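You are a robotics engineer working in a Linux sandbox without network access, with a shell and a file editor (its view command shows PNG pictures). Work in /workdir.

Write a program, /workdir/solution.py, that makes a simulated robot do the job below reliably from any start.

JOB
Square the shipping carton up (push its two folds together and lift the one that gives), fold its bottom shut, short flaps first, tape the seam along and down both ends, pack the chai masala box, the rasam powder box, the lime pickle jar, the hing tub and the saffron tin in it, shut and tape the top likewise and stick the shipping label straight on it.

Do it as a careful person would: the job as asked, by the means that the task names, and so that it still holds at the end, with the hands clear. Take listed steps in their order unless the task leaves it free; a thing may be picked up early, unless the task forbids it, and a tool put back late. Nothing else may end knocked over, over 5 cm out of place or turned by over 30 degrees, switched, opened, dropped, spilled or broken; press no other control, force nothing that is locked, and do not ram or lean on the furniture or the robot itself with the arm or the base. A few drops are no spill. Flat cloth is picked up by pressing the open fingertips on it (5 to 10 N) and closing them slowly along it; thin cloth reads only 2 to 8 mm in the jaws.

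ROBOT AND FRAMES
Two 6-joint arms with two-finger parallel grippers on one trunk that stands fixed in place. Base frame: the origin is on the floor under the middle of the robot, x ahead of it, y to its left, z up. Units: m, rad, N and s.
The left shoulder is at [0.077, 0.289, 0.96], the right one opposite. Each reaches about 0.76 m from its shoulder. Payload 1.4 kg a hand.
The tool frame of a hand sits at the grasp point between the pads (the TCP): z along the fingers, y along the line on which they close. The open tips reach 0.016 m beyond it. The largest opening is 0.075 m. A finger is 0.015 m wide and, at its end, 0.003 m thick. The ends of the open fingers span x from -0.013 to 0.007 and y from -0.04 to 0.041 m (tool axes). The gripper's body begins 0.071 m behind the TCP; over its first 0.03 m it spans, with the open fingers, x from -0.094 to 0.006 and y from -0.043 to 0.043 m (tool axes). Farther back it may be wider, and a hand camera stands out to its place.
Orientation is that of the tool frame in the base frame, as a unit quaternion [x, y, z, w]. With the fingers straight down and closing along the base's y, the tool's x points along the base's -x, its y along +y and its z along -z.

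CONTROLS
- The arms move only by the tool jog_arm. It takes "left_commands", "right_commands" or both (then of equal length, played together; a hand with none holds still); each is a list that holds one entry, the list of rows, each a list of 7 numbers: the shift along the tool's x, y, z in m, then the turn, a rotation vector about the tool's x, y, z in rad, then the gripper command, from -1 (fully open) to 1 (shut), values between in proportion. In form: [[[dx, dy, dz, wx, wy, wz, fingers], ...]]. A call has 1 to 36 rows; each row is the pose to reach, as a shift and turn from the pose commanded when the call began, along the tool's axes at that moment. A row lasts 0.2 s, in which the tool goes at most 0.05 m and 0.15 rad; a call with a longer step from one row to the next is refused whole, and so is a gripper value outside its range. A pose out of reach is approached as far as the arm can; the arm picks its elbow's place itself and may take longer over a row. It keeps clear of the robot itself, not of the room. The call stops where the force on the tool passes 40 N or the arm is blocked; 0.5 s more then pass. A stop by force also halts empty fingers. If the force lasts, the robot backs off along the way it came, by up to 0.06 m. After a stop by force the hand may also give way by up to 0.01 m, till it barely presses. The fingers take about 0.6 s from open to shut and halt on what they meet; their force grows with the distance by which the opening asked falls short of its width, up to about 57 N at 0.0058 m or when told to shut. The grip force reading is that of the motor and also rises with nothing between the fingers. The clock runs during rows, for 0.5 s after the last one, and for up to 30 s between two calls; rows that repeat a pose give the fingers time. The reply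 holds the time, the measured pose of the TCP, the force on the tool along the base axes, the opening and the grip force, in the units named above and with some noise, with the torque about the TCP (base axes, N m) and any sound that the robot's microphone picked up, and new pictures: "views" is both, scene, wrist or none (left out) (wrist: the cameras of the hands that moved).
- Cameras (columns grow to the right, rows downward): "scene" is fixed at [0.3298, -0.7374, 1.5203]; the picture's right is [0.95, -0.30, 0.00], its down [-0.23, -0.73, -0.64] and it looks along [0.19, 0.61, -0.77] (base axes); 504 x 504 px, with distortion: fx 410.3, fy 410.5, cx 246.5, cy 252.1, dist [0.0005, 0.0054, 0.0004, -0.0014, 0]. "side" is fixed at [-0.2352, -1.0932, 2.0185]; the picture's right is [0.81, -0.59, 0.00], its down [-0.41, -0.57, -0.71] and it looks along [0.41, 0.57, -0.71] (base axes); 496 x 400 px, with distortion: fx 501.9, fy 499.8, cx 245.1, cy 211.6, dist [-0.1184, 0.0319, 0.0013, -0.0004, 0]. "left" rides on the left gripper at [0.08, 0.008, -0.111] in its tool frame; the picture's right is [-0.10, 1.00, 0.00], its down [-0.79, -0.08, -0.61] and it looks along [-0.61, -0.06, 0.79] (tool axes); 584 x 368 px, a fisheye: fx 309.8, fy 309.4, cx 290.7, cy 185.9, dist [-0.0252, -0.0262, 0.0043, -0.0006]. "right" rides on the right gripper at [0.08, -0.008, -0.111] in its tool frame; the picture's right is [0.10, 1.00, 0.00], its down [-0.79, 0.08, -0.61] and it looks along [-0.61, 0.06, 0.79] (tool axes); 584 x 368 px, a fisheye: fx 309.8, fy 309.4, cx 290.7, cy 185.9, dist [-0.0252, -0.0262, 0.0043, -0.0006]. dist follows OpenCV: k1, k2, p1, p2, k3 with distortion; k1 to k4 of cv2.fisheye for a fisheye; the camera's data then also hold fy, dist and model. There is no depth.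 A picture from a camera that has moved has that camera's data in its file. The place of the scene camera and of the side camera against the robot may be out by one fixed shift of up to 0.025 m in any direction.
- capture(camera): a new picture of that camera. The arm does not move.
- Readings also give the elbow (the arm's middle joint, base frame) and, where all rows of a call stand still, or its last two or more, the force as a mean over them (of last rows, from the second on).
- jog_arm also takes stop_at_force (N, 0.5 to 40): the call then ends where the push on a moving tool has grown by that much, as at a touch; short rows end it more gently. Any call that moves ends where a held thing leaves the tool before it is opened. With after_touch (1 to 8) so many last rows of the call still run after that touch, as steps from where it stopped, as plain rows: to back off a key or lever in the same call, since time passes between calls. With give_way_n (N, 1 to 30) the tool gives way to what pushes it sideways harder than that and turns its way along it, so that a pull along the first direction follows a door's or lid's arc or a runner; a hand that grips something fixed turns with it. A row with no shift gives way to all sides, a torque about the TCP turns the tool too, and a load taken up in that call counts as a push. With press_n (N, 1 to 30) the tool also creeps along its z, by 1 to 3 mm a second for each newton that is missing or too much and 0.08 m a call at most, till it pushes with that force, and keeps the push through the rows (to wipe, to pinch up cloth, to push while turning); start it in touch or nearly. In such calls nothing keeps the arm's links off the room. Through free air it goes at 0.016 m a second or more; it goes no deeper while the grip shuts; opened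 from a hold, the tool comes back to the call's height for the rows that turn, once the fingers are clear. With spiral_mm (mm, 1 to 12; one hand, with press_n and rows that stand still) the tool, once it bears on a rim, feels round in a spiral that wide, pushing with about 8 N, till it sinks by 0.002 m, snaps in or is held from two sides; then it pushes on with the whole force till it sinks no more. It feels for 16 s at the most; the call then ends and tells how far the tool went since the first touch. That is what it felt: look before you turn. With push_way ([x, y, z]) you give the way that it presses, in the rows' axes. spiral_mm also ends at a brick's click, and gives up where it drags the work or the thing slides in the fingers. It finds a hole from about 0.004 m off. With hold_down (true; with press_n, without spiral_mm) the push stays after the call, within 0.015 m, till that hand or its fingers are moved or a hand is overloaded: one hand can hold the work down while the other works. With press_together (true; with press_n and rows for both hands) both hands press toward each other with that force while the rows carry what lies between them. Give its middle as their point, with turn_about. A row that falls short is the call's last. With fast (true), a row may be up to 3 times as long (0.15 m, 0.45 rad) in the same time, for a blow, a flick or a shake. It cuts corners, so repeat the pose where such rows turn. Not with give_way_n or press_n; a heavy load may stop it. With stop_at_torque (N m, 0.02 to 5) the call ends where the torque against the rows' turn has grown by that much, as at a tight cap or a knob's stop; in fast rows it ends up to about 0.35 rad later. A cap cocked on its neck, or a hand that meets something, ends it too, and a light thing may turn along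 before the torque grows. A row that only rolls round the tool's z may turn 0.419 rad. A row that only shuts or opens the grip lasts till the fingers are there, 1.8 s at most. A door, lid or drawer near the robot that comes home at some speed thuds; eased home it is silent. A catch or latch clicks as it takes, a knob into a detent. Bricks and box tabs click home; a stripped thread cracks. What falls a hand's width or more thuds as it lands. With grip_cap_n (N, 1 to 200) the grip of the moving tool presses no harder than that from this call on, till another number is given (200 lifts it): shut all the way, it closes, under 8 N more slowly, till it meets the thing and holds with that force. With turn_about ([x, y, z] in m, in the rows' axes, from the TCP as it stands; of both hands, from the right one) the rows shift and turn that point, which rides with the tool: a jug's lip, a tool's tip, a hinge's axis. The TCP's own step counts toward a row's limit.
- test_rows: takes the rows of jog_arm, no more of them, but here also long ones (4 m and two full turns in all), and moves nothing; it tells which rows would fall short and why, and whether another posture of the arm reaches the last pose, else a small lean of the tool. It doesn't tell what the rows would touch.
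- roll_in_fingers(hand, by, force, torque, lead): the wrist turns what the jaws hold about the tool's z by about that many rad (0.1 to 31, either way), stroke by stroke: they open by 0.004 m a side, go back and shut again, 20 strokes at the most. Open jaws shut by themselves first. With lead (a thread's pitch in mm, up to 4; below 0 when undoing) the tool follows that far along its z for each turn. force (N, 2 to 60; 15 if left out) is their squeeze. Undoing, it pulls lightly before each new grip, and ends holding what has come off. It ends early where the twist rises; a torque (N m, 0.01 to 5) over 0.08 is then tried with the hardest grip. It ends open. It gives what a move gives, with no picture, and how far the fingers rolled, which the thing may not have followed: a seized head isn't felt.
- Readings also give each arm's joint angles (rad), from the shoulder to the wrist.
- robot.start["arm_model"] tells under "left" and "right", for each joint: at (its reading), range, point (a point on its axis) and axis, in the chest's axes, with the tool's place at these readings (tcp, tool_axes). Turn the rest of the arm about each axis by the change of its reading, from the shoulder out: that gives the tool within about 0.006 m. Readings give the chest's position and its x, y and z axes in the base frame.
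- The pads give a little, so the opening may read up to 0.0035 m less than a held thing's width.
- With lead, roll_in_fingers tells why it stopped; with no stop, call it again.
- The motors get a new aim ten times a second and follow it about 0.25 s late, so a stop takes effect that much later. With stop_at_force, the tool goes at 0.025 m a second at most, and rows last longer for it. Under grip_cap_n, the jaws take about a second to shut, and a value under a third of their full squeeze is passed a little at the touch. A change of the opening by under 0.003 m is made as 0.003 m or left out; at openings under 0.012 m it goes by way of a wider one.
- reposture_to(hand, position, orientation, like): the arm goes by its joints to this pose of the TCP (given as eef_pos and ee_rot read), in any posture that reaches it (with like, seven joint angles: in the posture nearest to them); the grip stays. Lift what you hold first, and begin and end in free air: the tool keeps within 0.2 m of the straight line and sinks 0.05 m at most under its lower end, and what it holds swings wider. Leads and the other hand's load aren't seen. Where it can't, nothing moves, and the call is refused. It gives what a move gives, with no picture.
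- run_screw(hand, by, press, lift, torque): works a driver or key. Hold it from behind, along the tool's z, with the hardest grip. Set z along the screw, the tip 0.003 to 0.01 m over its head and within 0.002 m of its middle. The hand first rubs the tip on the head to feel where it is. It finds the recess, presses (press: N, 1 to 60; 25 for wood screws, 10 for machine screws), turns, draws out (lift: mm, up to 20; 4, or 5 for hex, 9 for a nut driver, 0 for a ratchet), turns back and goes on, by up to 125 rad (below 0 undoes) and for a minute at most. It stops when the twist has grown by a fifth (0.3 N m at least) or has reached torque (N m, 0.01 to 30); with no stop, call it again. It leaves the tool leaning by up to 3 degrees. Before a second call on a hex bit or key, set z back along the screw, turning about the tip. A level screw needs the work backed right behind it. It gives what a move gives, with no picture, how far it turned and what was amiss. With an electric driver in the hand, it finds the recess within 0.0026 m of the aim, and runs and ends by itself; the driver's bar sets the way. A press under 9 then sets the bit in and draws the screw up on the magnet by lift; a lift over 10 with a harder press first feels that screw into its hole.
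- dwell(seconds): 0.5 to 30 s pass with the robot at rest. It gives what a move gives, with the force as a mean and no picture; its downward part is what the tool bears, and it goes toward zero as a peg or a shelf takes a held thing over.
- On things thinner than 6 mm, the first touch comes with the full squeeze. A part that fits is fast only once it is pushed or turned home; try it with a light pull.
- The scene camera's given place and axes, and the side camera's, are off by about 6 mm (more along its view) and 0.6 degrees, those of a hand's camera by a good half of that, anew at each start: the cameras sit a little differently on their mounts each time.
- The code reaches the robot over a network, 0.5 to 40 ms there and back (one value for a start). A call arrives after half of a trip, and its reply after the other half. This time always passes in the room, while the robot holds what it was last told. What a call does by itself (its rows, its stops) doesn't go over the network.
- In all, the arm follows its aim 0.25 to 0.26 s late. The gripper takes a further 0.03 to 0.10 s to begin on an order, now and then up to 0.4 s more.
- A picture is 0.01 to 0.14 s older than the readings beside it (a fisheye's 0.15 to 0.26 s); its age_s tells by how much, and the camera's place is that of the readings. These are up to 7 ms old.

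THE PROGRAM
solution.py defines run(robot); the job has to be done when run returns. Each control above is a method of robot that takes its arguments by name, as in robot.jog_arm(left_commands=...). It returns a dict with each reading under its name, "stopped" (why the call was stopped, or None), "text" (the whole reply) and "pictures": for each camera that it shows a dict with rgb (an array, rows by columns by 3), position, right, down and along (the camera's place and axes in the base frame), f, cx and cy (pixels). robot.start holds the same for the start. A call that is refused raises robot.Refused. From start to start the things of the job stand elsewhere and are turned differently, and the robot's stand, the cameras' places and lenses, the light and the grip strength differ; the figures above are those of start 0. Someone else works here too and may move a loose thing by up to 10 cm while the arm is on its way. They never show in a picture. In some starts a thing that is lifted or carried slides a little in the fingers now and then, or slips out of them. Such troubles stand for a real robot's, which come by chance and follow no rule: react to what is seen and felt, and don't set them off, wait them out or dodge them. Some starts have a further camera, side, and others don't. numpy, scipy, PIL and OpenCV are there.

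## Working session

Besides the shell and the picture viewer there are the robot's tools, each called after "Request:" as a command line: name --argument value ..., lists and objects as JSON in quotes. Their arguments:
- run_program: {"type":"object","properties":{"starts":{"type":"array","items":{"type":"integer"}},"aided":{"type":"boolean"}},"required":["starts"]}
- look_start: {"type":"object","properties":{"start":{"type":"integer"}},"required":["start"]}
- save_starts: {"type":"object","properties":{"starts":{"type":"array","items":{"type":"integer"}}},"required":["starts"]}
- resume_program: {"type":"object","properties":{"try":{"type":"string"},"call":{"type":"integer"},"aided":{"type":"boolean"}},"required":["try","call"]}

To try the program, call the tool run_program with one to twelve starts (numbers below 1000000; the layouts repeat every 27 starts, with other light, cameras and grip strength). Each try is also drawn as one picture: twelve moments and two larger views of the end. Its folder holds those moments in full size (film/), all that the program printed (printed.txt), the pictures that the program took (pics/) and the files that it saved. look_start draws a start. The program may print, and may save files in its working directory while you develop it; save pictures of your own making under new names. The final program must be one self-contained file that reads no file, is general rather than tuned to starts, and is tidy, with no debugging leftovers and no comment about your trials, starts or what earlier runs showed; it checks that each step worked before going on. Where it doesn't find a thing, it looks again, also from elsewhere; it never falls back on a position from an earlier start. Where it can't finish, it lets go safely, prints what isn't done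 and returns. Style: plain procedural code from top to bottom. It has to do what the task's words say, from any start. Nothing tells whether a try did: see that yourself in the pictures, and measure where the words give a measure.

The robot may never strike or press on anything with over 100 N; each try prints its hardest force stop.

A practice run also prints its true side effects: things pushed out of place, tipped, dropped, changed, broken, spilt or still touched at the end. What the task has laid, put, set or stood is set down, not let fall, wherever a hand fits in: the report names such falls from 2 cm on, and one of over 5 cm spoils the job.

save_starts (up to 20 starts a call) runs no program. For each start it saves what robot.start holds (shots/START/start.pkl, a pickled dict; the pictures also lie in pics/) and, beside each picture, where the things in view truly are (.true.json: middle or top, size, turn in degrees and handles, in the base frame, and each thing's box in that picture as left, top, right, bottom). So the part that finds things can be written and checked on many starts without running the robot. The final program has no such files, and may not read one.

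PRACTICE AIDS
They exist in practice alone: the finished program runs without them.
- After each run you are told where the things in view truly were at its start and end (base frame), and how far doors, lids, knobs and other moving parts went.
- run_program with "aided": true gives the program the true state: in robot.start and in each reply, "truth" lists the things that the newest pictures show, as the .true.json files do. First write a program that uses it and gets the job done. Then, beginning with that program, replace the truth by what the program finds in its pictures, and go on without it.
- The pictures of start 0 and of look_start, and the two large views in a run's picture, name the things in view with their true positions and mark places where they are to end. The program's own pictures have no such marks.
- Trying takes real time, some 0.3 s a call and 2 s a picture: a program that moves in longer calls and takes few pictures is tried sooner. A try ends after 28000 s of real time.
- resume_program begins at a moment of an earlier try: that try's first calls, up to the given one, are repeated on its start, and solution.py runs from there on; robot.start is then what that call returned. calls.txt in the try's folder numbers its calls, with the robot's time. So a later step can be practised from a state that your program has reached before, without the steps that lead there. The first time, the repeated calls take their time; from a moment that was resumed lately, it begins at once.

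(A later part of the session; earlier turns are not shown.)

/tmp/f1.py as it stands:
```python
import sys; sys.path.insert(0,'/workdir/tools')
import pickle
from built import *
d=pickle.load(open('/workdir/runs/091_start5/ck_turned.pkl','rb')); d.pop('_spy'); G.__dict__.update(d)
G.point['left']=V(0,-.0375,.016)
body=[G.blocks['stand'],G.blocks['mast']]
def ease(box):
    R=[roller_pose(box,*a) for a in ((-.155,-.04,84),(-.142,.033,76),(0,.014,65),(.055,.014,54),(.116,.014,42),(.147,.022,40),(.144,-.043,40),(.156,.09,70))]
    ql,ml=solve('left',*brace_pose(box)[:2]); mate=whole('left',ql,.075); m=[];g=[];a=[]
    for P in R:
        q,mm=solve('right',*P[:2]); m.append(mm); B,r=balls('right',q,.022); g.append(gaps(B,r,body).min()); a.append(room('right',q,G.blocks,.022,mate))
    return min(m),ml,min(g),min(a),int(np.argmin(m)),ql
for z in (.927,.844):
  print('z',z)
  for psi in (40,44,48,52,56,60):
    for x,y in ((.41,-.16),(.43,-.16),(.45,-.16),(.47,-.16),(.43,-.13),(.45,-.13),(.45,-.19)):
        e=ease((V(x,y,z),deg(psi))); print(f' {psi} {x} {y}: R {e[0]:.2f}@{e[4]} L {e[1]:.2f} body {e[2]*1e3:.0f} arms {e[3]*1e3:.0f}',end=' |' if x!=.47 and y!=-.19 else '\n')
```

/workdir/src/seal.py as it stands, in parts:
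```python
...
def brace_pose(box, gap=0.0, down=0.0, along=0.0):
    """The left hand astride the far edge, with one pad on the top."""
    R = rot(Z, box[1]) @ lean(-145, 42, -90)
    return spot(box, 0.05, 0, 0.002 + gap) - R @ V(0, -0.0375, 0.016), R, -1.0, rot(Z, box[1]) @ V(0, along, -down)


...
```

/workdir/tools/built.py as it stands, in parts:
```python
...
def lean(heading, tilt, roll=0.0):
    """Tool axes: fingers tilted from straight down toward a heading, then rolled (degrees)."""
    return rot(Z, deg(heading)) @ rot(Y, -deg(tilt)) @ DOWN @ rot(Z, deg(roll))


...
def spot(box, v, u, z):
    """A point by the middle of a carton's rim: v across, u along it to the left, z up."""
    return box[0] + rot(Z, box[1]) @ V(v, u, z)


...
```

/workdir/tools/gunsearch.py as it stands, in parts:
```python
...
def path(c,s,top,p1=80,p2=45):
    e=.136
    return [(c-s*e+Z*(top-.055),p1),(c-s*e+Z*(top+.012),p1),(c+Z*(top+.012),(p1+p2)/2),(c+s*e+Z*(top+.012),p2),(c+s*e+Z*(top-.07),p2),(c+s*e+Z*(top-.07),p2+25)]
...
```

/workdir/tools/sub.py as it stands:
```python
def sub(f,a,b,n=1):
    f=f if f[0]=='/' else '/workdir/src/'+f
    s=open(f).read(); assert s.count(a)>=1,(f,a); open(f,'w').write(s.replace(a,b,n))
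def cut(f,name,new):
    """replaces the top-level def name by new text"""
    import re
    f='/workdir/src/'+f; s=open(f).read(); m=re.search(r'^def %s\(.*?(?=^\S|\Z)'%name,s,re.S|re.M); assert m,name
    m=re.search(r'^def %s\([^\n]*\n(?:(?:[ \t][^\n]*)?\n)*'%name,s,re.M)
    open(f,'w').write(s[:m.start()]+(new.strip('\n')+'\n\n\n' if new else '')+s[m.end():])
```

```bash
cd /workdir; python3 - <<'E'
import sys; sys.path.insert(0,'/workdir/tools')
from sub import *
sub('seal.py',"lean(-145, 42, -90)\n    return spot(box, 0.05, 0, 0.002 + gap)","lean(-135, 42, -90)\n    return spot(box, 0.058, 0.02, 0.002 + gap)")
E
python3 tools/build.py; sed -i 's/for psi in (40,44,48,52,56,60)/for psi in (28,34,40,46,52)/' /tmp/f1.py; python3 /tmp/f1.py
```

```text
z 0.927
 28 0.41 -0.16: R 0.38@5 L -0.34 body 37 arms -9 | 28 0.43 -0.16: R 0.40@5 L -0.52 body 47 arms -9 | 28 0.45 -0.16: R 0.44@5 L -0.70 body 57 arms -12 | 28 0.47 -0.16: R 0.47@5 L -0.88 body 67 arms -14
 28 0.43 -0.13: R 0.40@5 L -0.41 body 45 arms -23 | 28 0.45 -0.13: R 0.42@5 L -0.60 body 55 arms -23 | 28 0.45 -0.19: R 0.45@5 L -0.82 body 62 arms -11
 34 0.41 -0.16: R 0.41@5 L -0.06 body 22 arms 15 | 34 0.43 -0.16: R 0.44@5 L -0.24 body 34 arms 10 | 34 0.45 -0.16: R 0.48@5 L -0.42 body 46 arms 7 | 34 0.47 -0.16: R 0.52@5 L -0.60 body 58 arms -3
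 34 0.43 -0.13: R 0.43@5 L -0.13 body 34 arms -1 | 34 0.45 -0.13: R 0.47@5 L -0.32 body 45 arms -5 | 34 0.45 -0.19: R 0.49@5 L -0.53 body 52 arms 2
 40 0.41 -0.16: R 0.44@5 L 0.56 body 8 arms 24 | 40 0.43 -0.16: R 0.48@5 L 0.24 body 22 arms 24 | 40 0.45 -0.16: R 0.52@5 L -0.14 body 35 arms 21 | 40 0.47 -0.16: R 0.57@5 L -0.32 body 49 arms 13
 40 0.43 -0.13: R 0.47@5 L 0.46 body 22 arms 11 | 40 0.45 -0.13: R 0.51@5 L -0.04 body 34 arms 20 | 40 0.45 -0.19: R 0.54@5 L -0.26 body 43 arms 16
 46 0.41 -0.16: R 0.47@5 L 0.77 body -6 arms 24 | 46 0.43 -0.16: R 0.52@5 L 0.68 body 10 arms 24 | 46 0.45 -0.16: R 0.57@5 L 0.45 body 26 arms 24 | 46 0.47 -0.16: R 0.62@5 L -0.05 body 42 arms 23
 46 0.43 -0.13: R 0.52@5 L 0.70 body 9 arms 24 | 46 0.45 -0.13: R 0.56@5 L 0.59 body 23 arms 24 | 46 0.45 -0.19: R 0.58@5 L 0.13 body 30 arms 24
 52 0.41 -0.16: R 0.51@5 L 0.94 body -20 arms 24 | 52 0.43 -0.16: R 0.56@5 L 0.87 body 0 arms 24 | 52 0.45 -0.16: R 0.63@5 L 0.79 body 20 arms 24 | 52 0.47 -0.16: R 0.63@1 L 0.58 body 37 arms 24
 52 0.43 -0.13: R 0.56@5 L 0.87 body -3 arms 24 | 52 0.45 -0.13: R 0.62@5 L 0.80 body 13 arms 24 | 52 0.45 -0.19: R 0.61@1 L 0.65 body 20 arms 24
z 0.844
 28 0.41 -0.16: R 0.38@5 L -0.17 body 36 arms -27 | 28 0.43 -0.16: R 0.40@5 L -0.35 body 43 arms -36 | 28 0.45 -0.16: R 0.43@5 L -0.54 body 54 arms -40 | 28 0.47 -0.16: R 0.47@5 L -0.72 body 67 arms -42
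 28 0.43 -0.13: R 0.39@5 L -0.24 body 43 arms -46 | 28 0.45 -0.13: R 0.42@5 L -0.43 body 54 arms -51 | 28 0.45 -0.19: R 0.45@5 L -0.66 body 54 arms -24
 34 0.41 -0.16: R 0.41@5 L 0.43 body 22 arms 3 | 34 0.43 -0.16: R 0.44@5 L -0.07 body 34 arms -2 | 34 0.45 -0.16: R 0.48@5 L -0.25 body 45 arms -12 | 34 0.47 -0.16: R 0.51@5 L -0.43 body 57 arms -17
 34 0.43 -0.13: R 0.43@5 L 0.27 body 33 arms -21 | 34 0.45 -0.13: R 0.47@5 L -0.14 body 44 arms -21 | 34 0.45 -0.19: R 0.49@5 L -0.37 body 45 arms 1
 40 0.41 -0.16: R 0.44@5 L 0.79 body 8 arms 24 | 40 0.43 -0.16: R 0.48@5 L 0.58 body 22 arms 24 | 40 0.45 -0.16: R 0.52@5 L 0.23 body 36 arms 21 | 40 0.47 -0.16: R 0.57@5 L -0.15 body 48 arms 14
 40 0.43 -0.13: R 0.47@5 L 0.72 body 21 arms 10 | 40 0.45 -0.13: R 0.51@5 L 0.47 body 33 arms 10 | 40 0.45 -0.19: R 0.53@5 L -0.09 body 39 arms 22
 46 0.41 -0.16: R 0.47@5 L 0.92 body -6 arms 24 | 46 0.43 -0.16: R 0.52@5 L 0.88 body 10 arms 24 | 46 0.45 -0.16: R 0.57@5 L 0.70 body 26 arms 24 | 46 0.47 -0.16: R 0.62@5 L 0.45 body 42 arms 24
 46 0.43 -0.13: R 0.51@5 L 0.89 body 9 arms 24 | 46 0.45 -0.13: R 0.56@5 L 0.82 body 22 arms 24 | 46 0.45 -0.19: R 0.57@6 L 0.54 body 30 arms 24
 52 0.41 -0.16: R 0.50@5 L 0.98 body -20 arms 24 | 52 0.43 -0.16: R 0.54@6 L 0.97 body 0 arms 24 | 52 0.45 -0.16: R 0.53@6 L 0.96 body 20 arms 24 | 52 0.47 -0.16: R 0.53@6 L 0.79 body 37 arms 24
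 52 0.43 -0.13: R 0.56@5 L 0.94 body -3 arms 24 | 52 0.45 -0.13: R 0.62@5 L 0.94 body 13 arms 24 | 52 0.45 -0.19: R 0.42@6 L 0.84 body 20 arms 24
```

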